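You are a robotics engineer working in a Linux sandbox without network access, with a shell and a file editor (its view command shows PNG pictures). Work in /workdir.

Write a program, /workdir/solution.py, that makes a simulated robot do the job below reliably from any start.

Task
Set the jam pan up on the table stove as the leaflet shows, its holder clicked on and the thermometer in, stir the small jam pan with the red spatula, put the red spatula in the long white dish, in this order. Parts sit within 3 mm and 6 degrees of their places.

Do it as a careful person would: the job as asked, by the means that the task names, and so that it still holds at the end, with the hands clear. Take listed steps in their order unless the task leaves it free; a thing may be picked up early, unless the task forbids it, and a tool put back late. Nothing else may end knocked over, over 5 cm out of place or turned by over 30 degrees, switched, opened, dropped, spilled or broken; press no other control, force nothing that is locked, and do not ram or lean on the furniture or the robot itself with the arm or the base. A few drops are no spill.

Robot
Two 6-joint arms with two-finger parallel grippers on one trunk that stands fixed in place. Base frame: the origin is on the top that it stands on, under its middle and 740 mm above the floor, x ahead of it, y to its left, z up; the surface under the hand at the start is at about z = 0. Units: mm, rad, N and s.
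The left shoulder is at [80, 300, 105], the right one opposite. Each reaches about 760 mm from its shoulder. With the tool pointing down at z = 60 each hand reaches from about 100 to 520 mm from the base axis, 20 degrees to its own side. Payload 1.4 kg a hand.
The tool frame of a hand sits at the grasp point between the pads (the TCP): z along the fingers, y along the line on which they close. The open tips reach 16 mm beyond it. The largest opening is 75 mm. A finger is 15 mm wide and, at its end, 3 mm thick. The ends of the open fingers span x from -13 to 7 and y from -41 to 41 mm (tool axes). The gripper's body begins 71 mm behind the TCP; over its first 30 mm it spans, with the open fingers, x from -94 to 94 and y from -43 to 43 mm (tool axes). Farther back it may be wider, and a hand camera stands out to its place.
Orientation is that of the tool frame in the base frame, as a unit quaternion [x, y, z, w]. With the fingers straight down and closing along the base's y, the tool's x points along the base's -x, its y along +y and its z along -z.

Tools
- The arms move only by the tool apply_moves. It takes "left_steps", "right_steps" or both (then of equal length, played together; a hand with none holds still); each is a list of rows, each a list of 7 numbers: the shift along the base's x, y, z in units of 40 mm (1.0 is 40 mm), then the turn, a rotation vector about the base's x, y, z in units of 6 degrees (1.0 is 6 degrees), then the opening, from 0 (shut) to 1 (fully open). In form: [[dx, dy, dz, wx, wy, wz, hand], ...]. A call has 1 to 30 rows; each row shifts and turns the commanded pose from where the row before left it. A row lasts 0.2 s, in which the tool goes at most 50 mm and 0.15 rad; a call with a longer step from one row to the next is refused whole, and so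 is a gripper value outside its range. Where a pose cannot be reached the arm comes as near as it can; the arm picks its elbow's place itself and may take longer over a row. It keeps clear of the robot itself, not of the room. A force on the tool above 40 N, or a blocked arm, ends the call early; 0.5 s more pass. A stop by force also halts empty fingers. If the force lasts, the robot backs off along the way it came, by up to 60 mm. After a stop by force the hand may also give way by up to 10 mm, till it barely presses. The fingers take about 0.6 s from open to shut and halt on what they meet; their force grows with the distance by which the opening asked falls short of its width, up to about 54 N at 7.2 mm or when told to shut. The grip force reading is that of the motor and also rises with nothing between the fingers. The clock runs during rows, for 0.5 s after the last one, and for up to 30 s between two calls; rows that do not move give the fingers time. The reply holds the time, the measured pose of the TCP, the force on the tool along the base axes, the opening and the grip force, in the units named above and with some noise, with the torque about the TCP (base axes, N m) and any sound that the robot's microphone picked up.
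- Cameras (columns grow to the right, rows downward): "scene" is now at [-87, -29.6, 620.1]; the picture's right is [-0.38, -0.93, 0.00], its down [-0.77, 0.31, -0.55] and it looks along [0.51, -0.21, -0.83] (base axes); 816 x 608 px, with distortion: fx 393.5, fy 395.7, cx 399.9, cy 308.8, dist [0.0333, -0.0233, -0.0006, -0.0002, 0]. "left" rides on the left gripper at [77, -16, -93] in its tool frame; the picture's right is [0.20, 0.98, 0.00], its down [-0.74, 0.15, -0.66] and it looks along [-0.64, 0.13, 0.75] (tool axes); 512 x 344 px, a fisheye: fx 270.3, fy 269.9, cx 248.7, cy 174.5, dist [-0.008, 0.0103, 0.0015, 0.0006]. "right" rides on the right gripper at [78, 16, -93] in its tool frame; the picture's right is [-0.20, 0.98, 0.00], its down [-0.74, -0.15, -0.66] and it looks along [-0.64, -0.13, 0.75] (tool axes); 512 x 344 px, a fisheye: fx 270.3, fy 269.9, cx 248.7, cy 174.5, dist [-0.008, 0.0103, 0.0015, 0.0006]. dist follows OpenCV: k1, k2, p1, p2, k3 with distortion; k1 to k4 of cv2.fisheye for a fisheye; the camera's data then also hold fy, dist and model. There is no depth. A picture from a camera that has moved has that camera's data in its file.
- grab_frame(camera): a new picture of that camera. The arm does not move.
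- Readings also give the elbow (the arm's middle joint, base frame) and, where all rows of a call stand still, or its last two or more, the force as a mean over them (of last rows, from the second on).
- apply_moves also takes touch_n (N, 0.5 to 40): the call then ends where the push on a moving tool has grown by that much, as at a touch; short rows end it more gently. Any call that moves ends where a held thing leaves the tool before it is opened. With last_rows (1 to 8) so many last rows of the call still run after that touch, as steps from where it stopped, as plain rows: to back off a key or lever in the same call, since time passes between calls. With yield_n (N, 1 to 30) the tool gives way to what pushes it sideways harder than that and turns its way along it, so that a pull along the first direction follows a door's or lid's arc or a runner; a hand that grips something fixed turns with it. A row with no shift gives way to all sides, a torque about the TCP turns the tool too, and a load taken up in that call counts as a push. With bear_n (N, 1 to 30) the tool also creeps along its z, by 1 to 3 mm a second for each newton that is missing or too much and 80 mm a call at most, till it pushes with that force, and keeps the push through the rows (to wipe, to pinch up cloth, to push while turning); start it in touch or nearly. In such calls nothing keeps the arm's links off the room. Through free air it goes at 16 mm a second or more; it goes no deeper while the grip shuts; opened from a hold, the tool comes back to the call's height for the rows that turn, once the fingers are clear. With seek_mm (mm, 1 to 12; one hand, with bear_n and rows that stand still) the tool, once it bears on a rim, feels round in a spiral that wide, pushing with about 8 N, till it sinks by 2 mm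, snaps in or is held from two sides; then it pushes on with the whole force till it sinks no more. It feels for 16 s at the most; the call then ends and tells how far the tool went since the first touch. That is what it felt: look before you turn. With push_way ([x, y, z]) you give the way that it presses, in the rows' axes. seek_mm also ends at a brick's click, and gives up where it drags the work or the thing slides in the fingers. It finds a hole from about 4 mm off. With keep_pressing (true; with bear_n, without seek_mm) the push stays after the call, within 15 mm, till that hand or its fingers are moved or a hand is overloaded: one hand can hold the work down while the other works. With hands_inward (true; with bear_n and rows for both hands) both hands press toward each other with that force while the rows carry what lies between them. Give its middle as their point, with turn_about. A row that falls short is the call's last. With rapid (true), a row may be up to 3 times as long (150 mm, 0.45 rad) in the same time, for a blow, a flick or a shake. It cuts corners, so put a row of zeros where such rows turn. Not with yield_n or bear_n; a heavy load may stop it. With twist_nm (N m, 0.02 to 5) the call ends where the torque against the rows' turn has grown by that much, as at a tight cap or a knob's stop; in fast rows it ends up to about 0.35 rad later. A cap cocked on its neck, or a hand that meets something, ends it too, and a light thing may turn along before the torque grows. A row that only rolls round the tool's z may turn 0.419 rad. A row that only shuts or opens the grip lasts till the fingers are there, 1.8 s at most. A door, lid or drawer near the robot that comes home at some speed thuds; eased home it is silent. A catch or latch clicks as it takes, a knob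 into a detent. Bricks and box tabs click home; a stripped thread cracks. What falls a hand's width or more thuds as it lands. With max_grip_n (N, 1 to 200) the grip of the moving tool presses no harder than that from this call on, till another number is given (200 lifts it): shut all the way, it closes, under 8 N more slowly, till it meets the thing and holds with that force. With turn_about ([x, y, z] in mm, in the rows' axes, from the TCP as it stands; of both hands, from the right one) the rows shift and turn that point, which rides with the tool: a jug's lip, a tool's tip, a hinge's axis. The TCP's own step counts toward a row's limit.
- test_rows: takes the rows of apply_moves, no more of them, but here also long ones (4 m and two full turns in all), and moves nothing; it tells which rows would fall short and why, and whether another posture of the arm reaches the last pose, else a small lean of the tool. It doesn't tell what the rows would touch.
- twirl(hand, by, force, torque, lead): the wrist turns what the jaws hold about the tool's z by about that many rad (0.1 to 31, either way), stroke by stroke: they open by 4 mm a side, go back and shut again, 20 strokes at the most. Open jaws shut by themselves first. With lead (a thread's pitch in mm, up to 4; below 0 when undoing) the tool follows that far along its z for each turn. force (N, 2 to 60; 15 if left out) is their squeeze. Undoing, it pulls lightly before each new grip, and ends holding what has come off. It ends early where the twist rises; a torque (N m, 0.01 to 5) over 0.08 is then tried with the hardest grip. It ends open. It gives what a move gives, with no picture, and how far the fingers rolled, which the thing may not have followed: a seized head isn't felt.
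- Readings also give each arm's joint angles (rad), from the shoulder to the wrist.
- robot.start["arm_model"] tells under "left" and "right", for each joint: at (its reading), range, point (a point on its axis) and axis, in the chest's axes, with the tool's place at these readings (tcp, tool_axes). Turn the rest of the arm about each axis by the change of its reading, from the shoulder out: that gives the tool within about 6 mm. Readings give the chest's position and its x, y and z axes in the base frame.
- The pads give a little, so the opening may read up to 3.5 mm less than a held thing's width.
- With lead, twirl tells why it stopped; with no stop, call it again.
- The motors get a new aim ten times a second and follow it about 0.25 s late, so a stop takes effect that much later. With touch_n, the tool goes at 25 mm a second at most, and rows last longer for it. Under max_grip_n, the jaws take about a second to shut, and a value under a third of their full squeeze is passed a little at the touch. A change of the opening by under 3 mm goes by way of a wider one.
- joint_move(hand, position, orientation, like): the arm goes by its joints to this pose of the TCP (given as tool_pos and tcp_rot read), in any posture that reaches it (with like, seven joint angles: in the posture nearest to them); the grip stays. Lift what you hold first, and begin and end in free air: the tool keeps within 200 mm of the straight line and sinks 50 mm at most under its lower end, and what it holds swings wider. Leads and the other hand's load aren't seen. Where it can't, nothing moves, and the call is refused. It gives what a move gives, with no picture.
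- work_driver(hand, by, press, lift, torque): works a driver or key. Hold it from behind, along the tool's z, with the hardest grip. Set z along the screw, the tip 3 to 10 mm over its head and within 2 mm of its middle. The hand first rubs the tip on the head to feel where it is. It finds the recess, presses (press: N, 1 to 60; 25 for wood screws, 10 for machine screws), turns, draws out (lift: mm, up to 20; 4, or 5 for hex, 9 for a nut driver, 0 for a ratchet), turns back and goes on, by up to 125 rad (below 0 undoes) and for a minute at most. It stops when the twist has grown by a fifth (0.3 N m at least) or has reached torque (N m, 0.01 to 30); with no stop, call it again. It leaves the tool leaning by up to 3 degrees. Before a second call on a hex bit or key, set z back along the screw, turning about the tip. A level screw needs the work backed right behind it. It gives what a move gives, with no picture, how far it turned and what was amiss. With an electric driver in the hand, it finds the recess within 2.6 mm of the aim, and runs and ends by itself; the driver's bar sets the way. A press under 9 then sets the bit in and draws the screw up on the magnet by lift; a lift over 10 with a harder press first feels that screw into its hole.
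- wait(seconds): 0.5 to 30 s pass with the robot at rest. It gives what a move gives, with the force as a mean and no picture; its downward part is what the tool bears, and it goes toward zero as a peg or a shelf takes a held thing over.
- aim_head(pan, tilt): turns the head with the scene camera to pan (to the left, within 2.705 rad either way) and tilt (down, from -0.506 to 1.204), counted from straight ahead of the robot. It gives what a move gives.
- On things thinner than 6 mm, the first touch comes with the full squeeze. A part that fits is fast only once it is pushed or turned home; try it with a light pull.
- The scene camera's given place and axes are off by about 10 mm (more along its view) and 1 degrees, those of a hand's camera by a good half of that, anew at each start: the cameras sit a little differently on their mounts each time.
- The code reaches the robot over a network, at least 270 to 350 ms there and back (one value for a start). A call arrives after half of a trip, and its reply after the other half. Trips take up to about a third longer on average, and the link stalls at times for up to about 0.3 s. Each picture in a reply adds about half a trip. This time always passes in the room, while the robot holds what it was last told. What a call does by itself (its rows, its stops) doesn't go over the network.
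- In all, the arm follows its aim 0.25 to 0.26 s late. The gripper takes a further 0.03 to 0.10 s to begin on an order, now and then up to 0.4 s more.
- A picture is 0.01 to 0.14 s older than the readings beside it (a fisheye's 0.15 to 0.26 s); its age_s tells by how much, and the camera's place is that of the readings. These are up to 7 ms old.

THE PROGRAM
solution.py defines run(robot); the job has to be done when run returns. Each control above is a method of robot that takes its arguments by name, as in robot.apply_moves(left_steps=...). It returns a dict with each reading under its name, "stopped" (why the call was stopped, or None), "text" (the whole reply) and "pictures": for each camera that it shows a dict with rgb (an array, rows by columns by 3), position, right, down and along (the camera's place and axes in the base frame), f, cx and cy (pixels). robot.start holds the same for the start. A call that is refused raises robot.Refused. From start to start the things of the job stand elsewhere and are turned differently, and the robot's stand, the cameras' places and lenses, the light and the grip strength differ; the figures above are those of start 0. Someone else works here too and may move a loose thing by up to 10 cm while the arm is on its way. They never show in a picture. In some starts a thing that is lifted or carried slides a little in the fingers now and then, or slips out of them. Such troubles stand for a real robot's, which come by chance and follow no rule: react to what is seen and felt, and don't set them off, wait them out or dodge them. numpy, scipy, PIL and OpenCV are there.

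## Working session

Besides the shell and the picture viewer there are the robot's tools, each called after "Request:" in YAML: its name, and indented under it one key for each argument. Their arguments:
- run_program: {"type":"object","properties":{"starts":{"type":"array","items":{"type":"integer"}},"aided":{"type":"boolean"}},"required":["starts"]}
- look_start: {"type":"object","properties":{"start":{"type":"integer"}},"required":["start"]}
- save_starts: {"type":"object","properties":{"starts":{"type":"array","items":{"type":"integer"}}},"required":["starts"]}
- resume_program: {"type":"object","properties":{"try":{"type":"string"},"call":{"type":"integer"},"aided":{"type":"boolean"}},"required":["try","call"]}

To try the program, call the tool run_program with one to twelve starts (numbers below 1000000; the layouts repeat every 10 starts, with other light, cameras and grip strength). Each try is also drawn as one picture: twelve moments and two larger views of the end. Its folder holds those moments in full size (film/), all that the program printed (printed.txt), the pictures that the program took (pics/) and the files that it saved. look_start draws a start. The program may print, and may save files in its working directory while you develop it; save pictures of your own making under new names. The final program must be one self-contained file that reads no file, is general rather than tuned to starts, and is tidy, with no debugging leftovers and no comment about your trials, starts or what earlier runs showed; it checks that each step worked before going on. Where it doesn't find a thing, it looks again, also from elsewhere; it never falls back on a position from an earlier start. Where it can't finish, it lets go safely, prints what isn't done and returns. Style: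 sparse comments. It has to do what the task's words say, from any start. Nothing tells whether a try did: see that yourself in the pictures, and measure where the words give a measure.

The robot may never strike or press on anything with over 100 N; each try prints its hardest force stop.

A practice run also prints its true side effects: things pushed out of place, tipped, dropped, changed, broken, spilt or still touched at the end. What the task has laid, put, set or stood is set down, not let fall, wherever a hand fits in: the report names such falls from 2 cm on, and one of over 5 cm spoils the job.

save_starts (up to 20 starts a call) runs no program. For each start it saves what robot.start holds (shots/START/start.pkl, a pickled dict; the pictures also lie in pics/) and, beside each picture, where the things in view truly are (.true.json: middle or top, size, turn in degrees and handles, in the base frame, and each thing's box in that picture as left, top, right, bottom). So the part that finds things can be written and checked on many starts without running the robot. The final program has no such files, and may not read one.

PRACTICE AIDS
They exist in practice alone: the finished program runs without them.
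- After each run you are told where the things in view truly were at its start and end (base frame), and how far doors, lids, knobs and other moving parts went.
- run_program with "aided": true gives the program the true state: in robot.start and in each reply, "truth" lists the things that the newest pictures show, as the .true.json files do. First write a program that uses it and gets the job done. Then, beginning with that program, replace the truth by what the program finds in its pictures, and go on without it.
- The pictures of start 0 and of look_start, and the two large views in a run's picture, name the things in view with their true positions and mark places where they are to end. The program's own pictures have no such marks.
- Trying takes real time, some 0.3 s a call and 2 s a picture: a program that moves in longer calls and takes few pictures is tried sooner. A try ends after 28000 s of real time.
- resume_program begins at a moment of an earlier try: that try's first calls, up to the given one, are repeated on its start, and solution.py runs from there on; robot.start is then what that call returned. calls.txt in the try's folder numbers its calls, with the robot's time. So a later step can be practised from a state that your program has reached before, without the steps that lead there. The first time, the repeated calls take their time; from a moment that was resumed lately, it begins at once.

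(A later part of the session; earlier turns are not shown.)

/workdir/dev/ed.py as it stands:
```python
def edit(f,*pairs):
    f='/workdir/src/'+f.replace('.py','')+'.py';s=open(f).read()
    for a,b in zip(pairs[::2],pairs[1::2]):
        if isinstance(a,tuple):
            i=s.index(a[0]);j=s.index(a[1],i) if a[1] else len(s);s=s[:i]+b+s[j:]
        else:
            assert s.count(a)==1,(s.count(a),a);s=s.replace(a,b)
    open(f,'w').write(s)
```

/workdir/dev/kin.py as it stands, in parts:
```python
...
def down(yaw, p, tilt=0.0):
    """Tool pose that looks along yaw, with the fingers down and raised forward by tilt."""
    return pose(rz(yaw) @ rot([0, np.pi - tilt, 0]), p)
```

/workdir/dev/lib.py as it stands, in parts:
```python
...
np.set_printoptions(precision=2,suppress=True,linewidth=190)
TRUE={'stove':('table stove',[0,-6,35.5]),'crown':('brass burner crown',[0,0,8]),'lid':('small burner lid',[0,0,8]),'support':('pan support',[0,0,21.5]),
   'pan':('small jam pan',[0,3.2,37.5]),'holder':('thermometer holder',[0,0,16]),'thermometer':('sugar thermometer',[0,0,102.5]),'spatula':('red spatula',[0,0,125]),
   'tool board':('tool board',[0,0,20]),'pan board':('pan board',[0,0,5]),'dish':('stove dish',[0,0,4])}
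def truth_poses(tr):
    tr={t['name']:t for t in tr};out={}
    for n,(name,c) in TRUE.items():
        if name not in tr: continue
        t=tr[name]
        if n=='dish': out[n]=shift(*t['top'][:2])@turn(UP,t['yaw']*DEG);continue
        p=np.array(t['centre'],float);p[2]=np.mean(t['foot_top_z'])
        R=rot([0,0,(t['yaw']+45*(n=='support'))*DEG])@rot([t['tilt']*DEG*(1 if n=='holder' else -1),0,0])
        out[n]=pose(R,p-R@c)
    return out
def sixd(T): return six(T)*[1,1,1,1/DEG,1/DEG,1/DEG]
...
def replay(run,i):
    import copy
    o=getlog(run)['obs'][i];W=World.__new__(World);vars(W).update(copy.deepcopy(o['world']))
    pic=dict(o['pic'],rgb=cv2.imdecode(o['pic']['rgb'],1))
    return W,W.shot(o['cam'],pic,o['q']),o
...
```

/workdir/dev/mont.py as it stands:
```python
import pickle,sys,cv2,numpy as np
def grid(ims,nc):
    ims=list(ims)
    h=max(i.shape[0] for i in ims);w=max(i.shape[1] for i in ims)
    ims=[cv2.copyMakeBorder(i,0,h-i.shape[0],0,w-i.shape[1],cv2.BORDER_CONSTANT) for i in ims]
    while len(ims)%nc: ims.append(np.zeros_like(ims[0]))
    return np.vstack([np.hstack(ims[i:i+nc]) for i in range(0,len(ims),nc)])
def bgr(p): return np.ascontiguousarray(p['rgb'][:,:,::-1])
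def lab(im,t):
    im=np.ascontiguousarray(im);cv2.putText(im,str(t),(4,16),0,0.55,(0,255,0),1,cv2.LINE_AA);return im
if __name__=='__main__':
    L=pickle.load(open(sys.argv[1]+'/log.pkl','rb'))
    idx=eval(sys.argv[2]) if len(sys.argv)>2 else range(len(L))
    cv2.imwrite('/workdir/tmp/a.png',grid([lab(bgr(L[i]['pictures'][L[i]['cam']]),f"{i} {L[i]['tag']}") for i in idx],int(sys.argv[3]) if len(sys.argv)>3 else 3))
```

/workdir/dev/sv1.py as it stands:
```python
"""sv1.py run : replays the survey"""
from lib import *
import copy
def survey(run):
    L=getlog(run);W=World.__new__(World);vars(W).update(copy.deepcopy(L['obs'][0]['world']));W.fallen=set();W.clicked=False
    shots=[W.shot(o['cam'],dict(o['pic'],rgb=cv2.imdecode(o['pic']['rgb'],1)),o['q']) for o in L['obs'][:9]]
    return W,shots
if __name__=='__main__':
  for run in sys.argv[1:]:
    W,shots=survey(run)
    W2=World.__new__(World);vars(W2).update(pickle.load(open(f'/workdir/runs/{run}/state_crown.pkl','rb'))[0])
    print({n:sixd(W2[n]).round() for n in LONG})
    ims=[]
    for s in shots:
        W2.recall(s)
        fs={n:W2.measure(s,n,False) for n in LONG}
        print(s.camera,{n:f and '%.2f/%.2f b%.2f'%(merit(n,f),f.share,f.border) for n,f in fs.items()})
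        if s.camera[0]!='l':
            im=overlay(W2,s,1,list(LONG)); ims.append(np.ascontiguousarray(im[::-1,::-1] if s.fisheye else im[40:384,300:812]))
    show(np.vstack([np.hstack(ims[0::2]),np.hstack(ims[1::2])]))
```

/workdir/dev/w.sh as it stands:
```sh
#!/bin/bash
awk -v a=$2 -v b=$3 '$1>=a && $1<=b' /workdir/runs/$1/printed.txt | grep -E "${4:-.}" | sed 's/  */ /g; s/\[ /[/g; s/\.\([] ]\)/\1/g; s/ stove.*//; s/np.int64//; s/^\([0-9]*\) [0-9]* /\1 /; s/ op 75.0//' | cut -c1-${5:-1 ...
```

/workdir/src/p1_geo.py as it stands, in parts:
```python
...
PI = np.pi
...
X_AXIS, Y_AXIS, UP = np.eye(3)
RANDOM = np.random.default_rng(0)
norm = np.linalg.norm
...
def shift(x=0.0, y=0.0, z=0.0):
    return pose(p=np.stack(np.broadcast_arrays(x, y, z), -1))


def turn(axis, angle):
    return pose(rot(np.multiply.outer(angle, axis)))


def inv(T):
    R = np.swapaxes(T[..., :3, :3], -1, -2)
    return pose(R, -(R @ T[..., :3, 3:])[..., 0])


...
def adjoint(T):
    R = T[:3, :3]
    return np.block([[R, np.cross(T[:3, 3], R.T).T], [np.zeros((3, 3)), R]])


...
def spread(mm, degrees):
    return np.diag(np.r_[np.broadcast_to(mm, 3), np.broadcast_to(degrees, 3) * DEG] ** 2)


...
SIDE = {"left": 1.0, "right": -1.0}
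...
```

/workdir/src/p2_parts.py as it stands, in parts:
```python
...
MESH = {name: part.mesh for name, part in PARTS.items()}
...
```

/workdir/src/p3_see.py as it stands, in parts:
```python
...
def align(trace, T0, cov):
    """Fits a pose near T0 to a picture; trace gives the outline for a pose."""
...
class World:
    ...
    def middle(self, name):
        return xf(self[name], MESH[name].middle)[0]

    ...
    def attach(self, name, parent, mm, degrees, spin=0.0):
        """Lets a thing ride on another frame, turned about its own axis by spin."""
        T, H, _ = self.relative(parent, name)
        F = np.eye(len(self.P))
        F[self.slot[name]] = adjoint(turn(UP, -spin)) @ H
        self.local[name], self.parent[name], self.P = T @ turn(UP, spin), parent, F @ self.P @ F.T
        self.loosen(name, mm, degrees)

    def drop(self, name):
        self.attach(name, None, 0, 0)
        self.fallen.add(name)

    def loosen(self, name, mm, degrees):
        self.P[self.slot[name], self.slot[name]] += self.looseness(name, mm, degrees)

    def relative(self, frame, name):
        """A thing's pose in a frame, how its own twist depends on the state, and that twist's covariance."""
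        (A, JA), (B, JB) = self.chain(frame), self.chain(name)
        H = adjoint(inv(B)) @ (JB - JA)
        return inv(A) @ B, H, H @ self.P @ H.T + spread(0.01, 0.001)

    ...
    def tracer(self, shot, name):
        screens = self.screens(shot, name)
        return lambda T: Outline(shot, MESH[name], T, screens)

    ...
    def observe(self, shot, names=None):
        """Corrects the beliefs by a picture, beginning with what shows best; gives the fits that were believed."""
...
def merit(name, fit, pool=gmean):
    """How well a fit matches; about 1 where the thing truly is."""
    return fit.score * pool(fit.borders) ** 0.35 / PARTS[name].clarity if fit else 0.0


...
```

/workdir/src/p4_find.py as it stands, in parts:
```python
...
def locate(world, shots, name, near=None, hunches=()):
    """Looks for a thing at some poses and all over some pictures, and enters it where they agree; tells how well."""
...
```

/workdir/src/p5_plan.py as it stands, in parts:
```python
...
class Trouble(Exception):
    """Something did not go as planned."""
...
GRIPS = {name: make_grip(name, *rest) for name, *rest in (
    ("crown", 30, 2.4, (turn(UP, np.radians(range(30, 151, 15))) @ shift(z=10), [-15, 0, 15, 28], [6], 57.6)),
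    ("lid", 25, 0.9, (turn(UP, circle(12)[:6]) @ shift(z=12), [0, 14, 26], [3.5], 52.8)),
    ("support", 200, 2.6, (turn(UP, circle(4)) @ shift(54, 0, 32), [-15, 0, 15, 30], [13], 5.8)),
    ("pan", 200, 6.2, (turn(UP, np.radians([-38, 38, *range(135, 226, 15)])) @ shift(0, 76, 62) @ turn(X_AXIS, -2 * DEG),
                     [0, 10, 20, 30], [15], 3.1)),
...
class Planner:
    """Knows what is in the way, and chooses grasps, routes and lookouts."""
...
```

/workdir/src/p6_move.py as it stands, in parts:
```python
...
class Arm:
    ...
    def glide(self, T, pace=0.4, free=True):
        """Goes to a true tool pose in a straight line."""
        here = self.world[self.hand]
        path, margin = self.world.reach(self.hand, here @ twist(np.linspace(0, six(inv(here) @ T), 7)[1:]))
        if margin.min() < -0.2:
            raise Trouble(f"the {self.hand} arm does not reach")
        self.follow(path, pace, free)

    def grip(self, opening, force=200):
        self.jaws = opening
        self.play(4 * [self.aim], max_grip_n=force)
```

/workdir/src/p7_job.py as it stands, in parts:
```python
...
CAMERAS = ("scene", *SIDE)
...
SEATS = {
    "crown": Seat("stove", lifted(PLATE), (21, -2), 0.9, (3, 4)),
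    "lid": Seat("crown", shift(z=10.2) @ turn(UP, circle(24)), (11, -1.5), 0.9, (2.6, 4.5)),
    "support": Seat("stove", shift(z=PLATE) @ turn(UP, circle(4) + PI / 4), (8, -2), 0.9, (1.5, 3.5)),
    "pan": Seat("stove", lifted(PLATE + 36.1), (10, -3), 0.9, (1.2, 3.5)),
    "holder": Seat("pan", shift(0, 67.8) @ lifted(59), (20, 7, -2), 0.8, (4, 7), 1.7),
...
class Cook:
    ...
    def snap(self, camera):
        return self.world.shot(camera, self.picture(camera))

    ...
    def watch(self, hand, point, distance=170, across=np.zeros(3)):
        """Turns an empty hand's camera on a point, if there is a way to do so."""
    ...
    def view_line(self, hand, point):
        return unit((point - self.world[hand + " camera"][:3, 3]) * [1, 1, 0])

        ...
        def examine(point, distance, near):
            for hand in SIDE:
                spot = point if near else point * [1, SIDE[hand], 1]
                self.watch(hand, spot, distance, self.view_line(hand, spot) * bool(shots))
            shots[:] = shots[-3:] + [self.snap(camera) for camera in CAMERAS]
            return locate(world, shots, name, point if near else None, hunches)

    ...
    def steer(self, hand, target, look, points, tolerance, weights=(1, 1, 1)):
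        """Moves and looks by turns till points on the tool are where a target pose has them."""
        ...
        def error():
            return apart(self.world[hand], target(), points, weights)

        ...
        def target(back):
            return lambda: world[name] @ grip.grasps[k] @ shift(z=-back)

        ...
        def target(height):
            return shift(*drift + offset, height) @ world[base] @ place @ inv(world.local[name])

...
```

```bash
cd /workdir; grep -E "PLAN holder|out of reach|TROUBLE" runs/025_start70/printed.txt | sed 's/.*approached as far as the arm can: row [0-9]* (row [0-9]*: //; s/; short by \([0-9]*\).*//; s/np.int64//' | uniq -c | cut -c1-90 | tail -24; dev/w.sh 025_start70 233 240 go 80; echo; dev/w.sh 025_start75 170 215 "PLAN|steer|go" 80 | head -30; echo;  dev/w.sh 025_start78 296 330 "." 80
```

```text
      1 57 125 TROUBLE INJECTED lid
      1 207 384 PLAN holder ('take', 'right', (2))
      1 220 409 TROUBLE INJECTED holder
      1 233 433 PLAN holder ('take', 'right', (50))
     19 the arm would meet the robot's body
      1 282 485 TROUBLE the right hand does not get to its aim
      1 282 485 PLAN holder ('take', 'right', (51))
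      1 the arm would meet the robot's body
      1 284 489 TROUBLE the right arm falls short of its aim
      1 284 489 PLAN holder ('take', 'right', (51))
      1 the arm would meet the robot's body
      1 286 493 TROUBLE the right arm falls short of its aim
      1 286 493 PLAN holder ('take', 'right', (51))
      1 the arm would meet the robot's body
      1 288 497 TROUBLE the right arm falls short of its aim
      1 288 497 PLAN holder ('take', 'right', (50))
     20 the arm would meet the robot's body
      1 336 551 TROUBLE the right hand does not get to its aim
      1 336 551 PLAN holder ('take', 'right', (51))
     20 the arm would meet the robot's body
      1 384 604 TROUBLE the right hand does not get to its aim
      1 384 604 PLAN holder ('take', 'right', (52))
     20 the arm would meet the robot's body
234 go r 13 [117 -421 61] off [-0.6 1.4 -0.7] F [0 0 1] op 57.8
236 go r 4 [112 -409 36] off [-0.3 -1 -0.4] F [0 -4 -0] op 57.8
239 go r 3 [112 -408 35] off [5.1 -11.8 20.2] F [1 -3 -0] op 57.8

170 go l 5 [398 359 65] off [2.5 0.3 -1.6] F [-3 -1 -2] op 24.8
171 go l 5 [398 358 65] off [2.3 -0.7 -0.9] F [-4 -0 -2] op 24.8
172 go l 5 [396 358 65] off [0.6 -0.7 -1 ] F [-3 -0 -2] op 24.8
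173 steer 5 calls [-0.5 0 -0.2 0.3 -0.2 -0 ]
175 go l 5 [391 358 94] off [-4.3 -0.5 -1.5] F [-0 0 -9] op 4.6
176 PLAN pan ('finish', 'left', (0))
177 go l 19 [343 284 216] off [-6 0.5 -0.8] F [1 1 -9] op 4.6
178 go l 19 [348 194 211] off [-3.5 0.6 6.8] F [-4 1 -9] op 4.6
179 go l 19 [347 81 180] off [1.5 -2.4 7.1] F [-2 2 -8] op 4.0
181 go r 20 [166 -62 228] off [-1.6 -2.2 0.8] F [1 1 3]
184 go r 8 [269 -68 253] off [-0.2 3.2 -1.9] F [1 1 2]
187 go l 3 [339 84 149] off [-6.1 0.5 -11 ] F [2 -1 4] op 3.9
188 go l 2 [347 83 157] off [1.6 -0.8 -2.7] F [-4 3 -9] op 3.9
189 go l 5 [346 82 158] off [0.6 -1.4 -1.3] F [-5 4 -10] op 3.9
190 go l 5 [344 85 158] off [-1.1 1.2 -2.2] F [-4 1 -10] op 3.9
193 go l 5 [344 84 157] off [-0.7 0.7 -3 ] F [-4 4 -10] op 3.9
194 go l 5 [343 85 156] off [-2.1 1.6 -3.3] F [-4 2 -10] op 3.9
195 go l 5 [344 83 157] off [-0.7 -0.3 -3.2] F [-4 4 -11] op 3.9
196 go l 5 [344 84 158] off [-1.1 -0.1 -2.2] F [-5 3 -10] op 3.9
199 go l 5 [345 84 158] off [0.3 -0.2 -1.7] F [-4 3 -10] op 3.9
201 steer 15 calls [-0 -0.3 -2.1 -0.1 -0.3 -0 ]
202 go l 3 [338 88 152] off [-6.8 4.4 5 ] F [4 -4 -1] op 3.8
205 go l 2 [338 88 161] off [-0.1 -0.1 0.8] F [-4 3 -10] op 3.8
206 go l 2 [345 84 159] off [-0.7 0.4 -0.3] F [-4 3 -10] op 3.8
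207 go l 5 [345 84 160] off [0.1 0.4 -0.1] F [-4 3 -10] op 3.8
209 steer 4 calls [0 -0.6 -0.3 0.2 -0.1 -0.1]
210 go l 3 [339 89 153] off [-6.4 5.3 5.7] F [5 -3 -1] op 3.8
213 go l 2 [339 88 164] off [0.3 -0.4 2.8] F [-3 3 -10] op 3.8
214 go l 2 [346 83 161] off [0.5 0.2 0.6] F [-5 1 -10] op 3.8

296 go l 5 [316 52 27] off [-1 -0.9 3 ] F [-0 6 6] op 58.0
297 go l 5 [315 53 26] off [-1.6 0.6 2.5] F [-5 5 7] op 57.7
298 go l 5 [315 55 26] off [-1.9 1.9 1.7] F [-4 5 6] op 57.7
299 see#112 left holde --
300 go l 5 [315 54 25] off [-1.8 1.7 1.2] F [-5 6 8] op 57.7
301 go l 5 [315 54 24] off [-1.7 1.5 0.1] F [-7 5 8] op 57.7
302 go l 5 [316 52 25] off [-1 -0.2 1.4] F [-6 6 8] op 57.7
303 see#113 left holde --
303 steer 24 calls [-0.2 0.3 1.7 -0.7 0.1 -0.9]
304 grip left (0, 200) 35.0 55.5
305 go l 5 [322 51 49] off [3.4 1 -6 ] F [0 1 -3] op 35.0
306 see#114 left holde --
307 see#115 scene holde --
308 see#116 right holde --
308 TROUBLE the holder is not where it was
309 grip left (0, 200) 35.0 55.8
310 see#117 left holde --
311 see#118 scene holde --
312 see#119 right holde --
312 PLAN holder ('finish', 'left', (0))
313 go r 6 [396 -324 259] off [-1.3 -0.4 -0 ] F [-3 1 -5] op 55.2
314 go l 17 [295 -170 176] off [-4 10.6 -33.7] F [-1 2 3] op 35.0
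315 see#120 scene holde -- pan 0.84/0.66 d13.4
316 go r 19 [290 -294 278] off [-0.4 -2.1 0.8] F [1 0 2]
317 see#121 left holde 1.24/0.95 d3.2 pan 0.69/0.69 d3.9
318 see#122 right holde 0.86/0.73 d3.3 pan 1.48/0.82 d2.4
319 go r 19 [216 -299 255] off [3.3 -0.6 -1.6] F [-0 -2 2]
320 go r 19 [278 -282 298] off [0.1 1 0.6] F [0 -1 2]
321 see#123 left holde 1.16/0.95 d0.3 pan 0.66/0.66 d0.4
322 see#124 right holde 1.01/0.58 d1.4 pan 1.30/0.95 d2.3
323 go l 5 [297 -174 195] off [2.4 18.5 -2 ] F [2 2 -1] op 35.0
324 go l 3 [297 -179 202] off [2.4 12.5 5.3] F [-2 10 1] op 35.0
325 go l 2 [296 -180 200] off [1.9 12.4 3.4] F [2 9 7] op 35.0
326 go l 2 [297 -181 199] off [2.2 11.3 2 ] F [-3 18 2] op 35.0
327 go l 5 [298 -169 167] off [1 0.8 -7.4] F [-1 0 2] op 35.0
327 steer 5 calls [-36.7 -8.9 -5.6 -4.6 -5.7 -1.1]
327 TROUBLE the left hand does not get to its aim
328 grip left (0, 200) 35.0 55.4
328 PLAN holder ('finish', 'left', (0))
329 go r 15 [313 -347 383] off [-1.2 3.3 2.3] F [-1 2 -4]
330 go l 5 [294 -197 207] off [-0.3 -5.1 -5 ] F [-2 6 -2] op 35.0
```

```bash
cd /workdir; dev/w.sh 025_start75 174 213 "see" 80 | awk '{printf "%s | ", $0} END{print ""}' | sed 's/see#/#/g'; dev/w.sh 025_start75 250 300 "go l|TROU|SEAT|grip" 80 | tail -22; cd dev; cat > pt.py <<'EOF'
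from lib import *
for i in map(int,sys.argv[2:]):
    W,sh,o=replay(sys.argv[1],i);t={t['name']:t for t in o['truth']};p,s=t['small jam pan'],t['pan support']
    print(i,o['n'],'bel',sixd(inv(W['stove']@SEATS['pan'].poses[0])@W['pan']).round(1),'inhand',sixd(inv(GRIPS['pan'].grasps[norm((GRIPS['pan'].grasps - inv(W.local['pan'])) * [1, 1, 1, 0.02], axis=(1, 2)).argmin()])@inv(W.local['pan'])).round(1),'true',p['centre'],p['tilt'],p['foot_top_z'],s['centre'],s['yaw'])
EOF
python pt.py 025_start75 $(grep -E "^(18[0-9]|19[0-9]|20[0-9]|21[0-3]) .*see.*right" ../runs/025_start75/printed.txt | sed 's/.*see#\([0-9]*\).*/\1/')
```

```text
176 #71 left pan 1.09/0.55 d2.9 | 180 #72 scene pan 0.79/0.86 d3.1 | 182 #73 left pan 1.07/0.56 d3.5 | 183 #74 right pan 1.12/0.65 d2.4 | 185 #75 left pan 1.06/0.56 d0.4 | 186 #76 right pan 1.14/0.79 d1.9 | 191 #77 left | 192 #78 right | 197 #79 left | 198 #80 right | 200 #81 left | 201 #82 right | 203 #83 left | 204 #84 right | 208 #85 left | 209 #86 right | 211 #87 left | 212 #88 right | 
256 TROUBLE the pan does not go down into its place
257 grip left (0, 200) 3.8 55.0
258 go l 3 [343 85 176] off [-0.7 0.1 1.4] F [-6 2 -11] op 3.7
266 go l 3 [337 89 163] off [-5.6 2.9 3 ] F [5 -4 -3] op 3.8
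267 go l 2 [343 84 162] off [0.5 -1.8 1.6] F [-5 2 -10] op 3.8
268 go l 5 [344 87 160] off [0.7 1.2 -0.5] F [-5 3 -10] op 3.7
269 go l 5 [343 85 161] off [-0.1 -0.5 0.6] F [-4 4 -10] op 3.7
272 go l 3 [340 87 150] off [-3 1.7 3.2] F [4 -3 -1] op 3.7
275 go l 2 [340 87 160] off [-0.2 0 0.4] F [-4 2 -9] op 3.7
276 go l 1 [344 86 159] off [0.8 0.4 -0.4] F [-4 4 -11] op 3.7
279 go l 5 [343 85 159] off [-0.4 -0.2 -0.9] F [-4 4 -10] op 3.7
282 go l 3 [340 88 151] off [-3 2.7 3.7] F [3 -2 -3] op 3.7
285 go l 2 [339 89 161] off [-1.8 1.1 0.6] F [-5 2 -10] op 3.7
286 go l 1 [342 87 161] off [-2.3 2.3 0.6] F [-5 2 -11] op 3.7
287 go l 5 [344 86 159] off [-0.4 0.9 -1.4] F [-4 3 -10] op 3.7
288 go l 5 [344 86 158] off [0.1 0.5 -2.4] F [-4 3 -11] op 3.7
289 go l 5 [343 85 159] off [-0.7 -0.1 -1.2] F [-4 4 -10] op 3.7
292 go l 5 [344 86 161] off [-0.4 1.1 1.5] F [-4 3 -10] op 3.7
293 go l 5 [345 84 162] off [0.7 -0.8 1.9] F [-5 2 -10] op 3.7
294 go l 5 [344 83 160] off [0.2 -1.5 0.4] F [-4 3 -9] op 3.7
295 go l 5 [344 85 159] off [0.1 -0.1 -1.1] F [-5 2 -9] op 3.7
298 go l 3 [343 86 151] off [-1.5 1.1 3.6] F [4 -2 -2] op 3.7
74 183 bel [-3.  -4.7 27.  -2.7  1.1 -0.3] inhand [ 0.  -0.7 -2.5 -0.5 -1.6  0.5] true [269.0, 53.0, 155.0] 3 [112.0, 199.0] [269.0, 56.0, 78.0] -178.0
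76 186 bel [-3.7 -3.9 27.6 -2.8  1.4 -0.8] inhand [ 0.2 -0.8 -2.6 -0.5 -1.6  0.4] true [269.0, 53.0, 155.0] 3 [112.0, 199.0] [269.0, 56.0, 78.0] -178.0
78 192 bel [1.  1.  8.  0.1 0.1 0.1] inhand [ 0.3 -0.9 -2.7 -0.6 -1.5  0.4] true [264.0, 57.0, 137.0] 0 [99.0, 176.0] [268.0, 58.0, 78.0] -178.0
80 198 bel [ 0.1  1.2  7.9  0.1 -0.1  0. ] inhand [ 0.3 -1.  -2.7 -0.6 -1.5  0.3] true [265.0, 56.0, 138.0] 1 [99.0, 178.0] [266.0, 58.0, 78.0] -178.0
82 201 bel [ 0.1 -0.1  8.4  0.2 -0.2 -0. ] inhand [ 0.3 -1.1 -2.6 -0.6 -1.6  0.3] true [266.0, 56.0, 137.0] 1 [97.0, 176.0] [266.0, 58.0, 78.0] -178.0
84 204 bel [ 3.8  5.9  1.6 -0.7  0.9 -0. ] inhand [ 0.3 -1.1 -2.6 -0.8 -1.5  0.3] true [258.0, 61.0, 131.0] 1 [91.0, 170.0] [266.0, 58.0, 78.0] -178.0
86 209 bel [-0.2 -1.1  9.6 -0.2 -0.1 -0.1] inhand [ 0.1 -1.2 -2.5 -0.8 -1.6  0.2] true [267.0, 56.0, 138.0] 1 [98.0, 178.0] [266.0, 58.0, 78.0] -178.0
88 212 bel [ 4.2  4.6  2.  -0.8  0.5  0. ] inhand [ 0.2 -1.2 -2.5 -0.9 -1.6  0.2] true [259.0, 61.0, 131.0] 1 [91.0, 170.0] [266.0, 58.0, 78.0] -178.0
```

```bash
cd /workdir/dev && cat > e.py <<'EOF'
from ed import edit
edit('p3_see',
('''    def attach(''','''    def drop('''),
'''    def attach(self, name, parent, mm, degrees, change=np.eye(4)):
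        """Lets a thing ride on another frame, with a change of pose in its own axes."""
        T, H, _ = self.relative(parent, name)
        F = np.eye(len(self.P))
        F[self.slot[name]] = adjoint(inv(change)) @ H
        self.local[name], self.parent[name], self.P = T @ change, parent, F @ self.P @ F.T
        self.loosen(name, mm, degrees)

''')
edit('p4_find',
'3 * (name == "crown"), spins[tally.argmax()])','3 * (name == "crown"), turn(UP, spins[tally.argmax()]))',
'''def review(''','''def reversal_vote(world, shot):
    """How much better the holder fits a picture when taken for upside down."""
    T, trace = world.relative(shot.camera, "holder")[0], world.tracer(shot, "holder")
    fits = [align(trace, guess, spread(1.5, 2)) for guess in (T @ REVERSAL, T)]
    return merit("holder", fits[0]) - merit("holder", fits[1]) if all(fits) else 0.0


def review(''',
'''indexing="ij"), -1)


def ground''','''indexing="ij"), -1)
REVERSAL = shift(z=28.4) @ turn(Y_AXIS, PI)


def ground''')
edit('p7_job',
'''        self.planner, self.lost = Planner(self.world), set()
''','''        self.planner, self.lost, self.reversal_votes = Planner(self.world), set(), -np.inf
''',
'''        return {name for camera in cameras for name in self.world.observe(self.snap(camera), names)}
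''','''        seen = set()
        for shot in map(self.snap, cameras):
            fits = self.world.observe(shot, names)
            if "holder" in fits and self.reversal_votes > -2:
                self.reversal_votes += reversal_vote(self.world, shot)
            seen.update(fits)
        return seen
''',
'''        for _ in range(12):
            kind,''','''        for _ in range(12):
            if name == "holder" and self.reversal_votes > 0:
                self.world.attach(name, self.world.parent[name], 1, 2, REVERSAL)
                self.reversal_votes *= -1
            kind,''',
('''        def examine(point''','''        review(world, shots, [name], former)'''),
'''        def examine(point, distance, near, *hunch):
            for hand in SIDE:
                spot = point if near else point * [1, SIDE[hand], 1]
                self.watch(hand, spot, distance, self.view_line(hand, spot) * bool(shots))
            shots[:] = shots[-3:] + [self.snap(camera) for camera in CAMERAS]
            return locate(world, shots, name, point if near else None, [*hunches, *hunch])

        sweep = [(380, aside, 0) for aside in (550, 300, 50, 450, 650, 150)]
        for i, point in enumerate(2 * spots + sweep):
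            score = examine(point + RANDOM.normal([0, 0, 50], 20), 220, i < 2 * len(spots))
            for _ in range(2):
                if 0 < score < 0.95:
                    score = examine(world.middle(name), 120 + MESH[name].radius, True, world[name])
            if score:
                break
        else:
            raise Trouble(f"the {name} is nowhere to be seen")
        if name == "holder" and former:
            self.reversal_votes = 0.0
''',
'''        self.steer(hand, target(0), partial(look, True), tips, 1.2)
        arm.grip(0, grip.force)
''','''        lead = arm.lead.copy()
        self.steer(hand, target(0), partial(look, True), tips, 1.2)
        arm.lead = lead
        arm.grip(0, grip.force)
''',
'''        drift, offset, rise, misses = np.zeros(2), np.zeros(2), seat.heights[0], 0
''','''        drift, offset, rise, lowest, misses = np.zeros(2), np.zeros(2), seat.heights[0], -np.inf, 0
''',
'arm.glide(target(height), 0.25, False)','arm.glide(target(max(height, lowest)), 0.25, False)',
'''            else:
                drift -= 0.4 * error[:2].clip(-2, 2)
''','''            elif name == "pan" and norm(error[:2]) > 2.5 and lowest < error[2] - 2.5:
                lowest = error[2] - 1.5
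            else:
                drift -= 0.4 * error[:2].clip(-2.5, 2.5)
''')
EOF
python e.py; cat sv2.py sv3.py; cat o1
```

```text
from sv1 import *
for run in sorted(os.path.basename(d) for p in sys.argv[1:] for d in glob.glob('/workdir/runs/'+p+'*')):
    world,shots=survey(run);t=time.time();O=load('007_start'+run[-1])[2]
    for name in list(MESH)[:5]: locate(world, shots[::3], name)
    for shot in shots: world.observe(world.recall(shot))
    for name in MESH:
        if name not in world.local: locate(world, shots, name)
    review(world, shots, MESH)
    out=[]
    for n in MESH:
        if n not in world.local: out.append(n+' MISSING');continue
        d=norm(world.middle(n)-xf(O[n],MESH[n].middle));sym={'lid':999,'support':4,'dish':2}.get(n,1)
        a=abs(wrap(heading(world[n]@inv(O[n]))*sym))/sym/DEG
        if d>30 or a>8: out.append('%s %.0f %.0f'%(n,d,a))
    print(run,'%.0fs'%(time.time()-t),*out,flush=True)
from sv1 import *
import lib
name=sys.argv[1];old=lib.agreement;ims=[]
def ag(W,shots,n,T):
    r=old(W,shots,n,T)
    if n==name and r[0]>.45:
        print('  %.2f'%r[0],xf(T,MESH[n].middle)[0].round(),xf(r[1],MESH[n].middle)[0].round(),round(heading(r[1]@inv(O[n]))/DEG),*V)
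        if r[0]>.66:
            W=deepcopy(W);W.enter(n,r[1],1,1);W.recall(r[2]);ims.append(closeup(r[2],r[3].T,W.tracer(r[2],n)(r[3].T),MESH[n].middle,1.4*MESH[n].radius,300))
    V.clear();return r
V=[];om=World.measure
def me(W,s,n,w=True):
    f=om(W,s,n,w)
    if f: V.append('%s %.2f/%.2f'%(s.camera[0],merit(n,f),f.cover))
    return f
World.measure=me;lib.agreement=ag
for run in sys.argv[2:]:
    world,shots=survey(run);O=load('007_start'+run[-1])[2];print(run,xf(O[name],MESH[name].middle))
    for n in list(MESH)[:5]: locate(world, shots[::3], n)
    for shot in shots: world.observe(world.recall(shot))
    V.clear()
    for n in MESH:
        if n not in world.local and n in ('dish',name): locate(world, shots, n)
if ims: show(np.hstack(ims[:5]))
020_start40 55s
```

```bash
cd /workdir; cat dev/o1 | tail -80; ps aux | grep sv2 | head; wc -l src/*
```

```text
020_start40 55s
agent     9278  0.0  0.0   4320  2616 ?        S    10:51   0:00 grep sv2
  212 src/p1_geo.py
  190 src/p2_parts.py
  448 src/p3_see.py
  176 src/p4_find.py
  325 src/p5_plan.py
  133 src/p6_move.py
  486 src/p7_job.py
 1970 total
```

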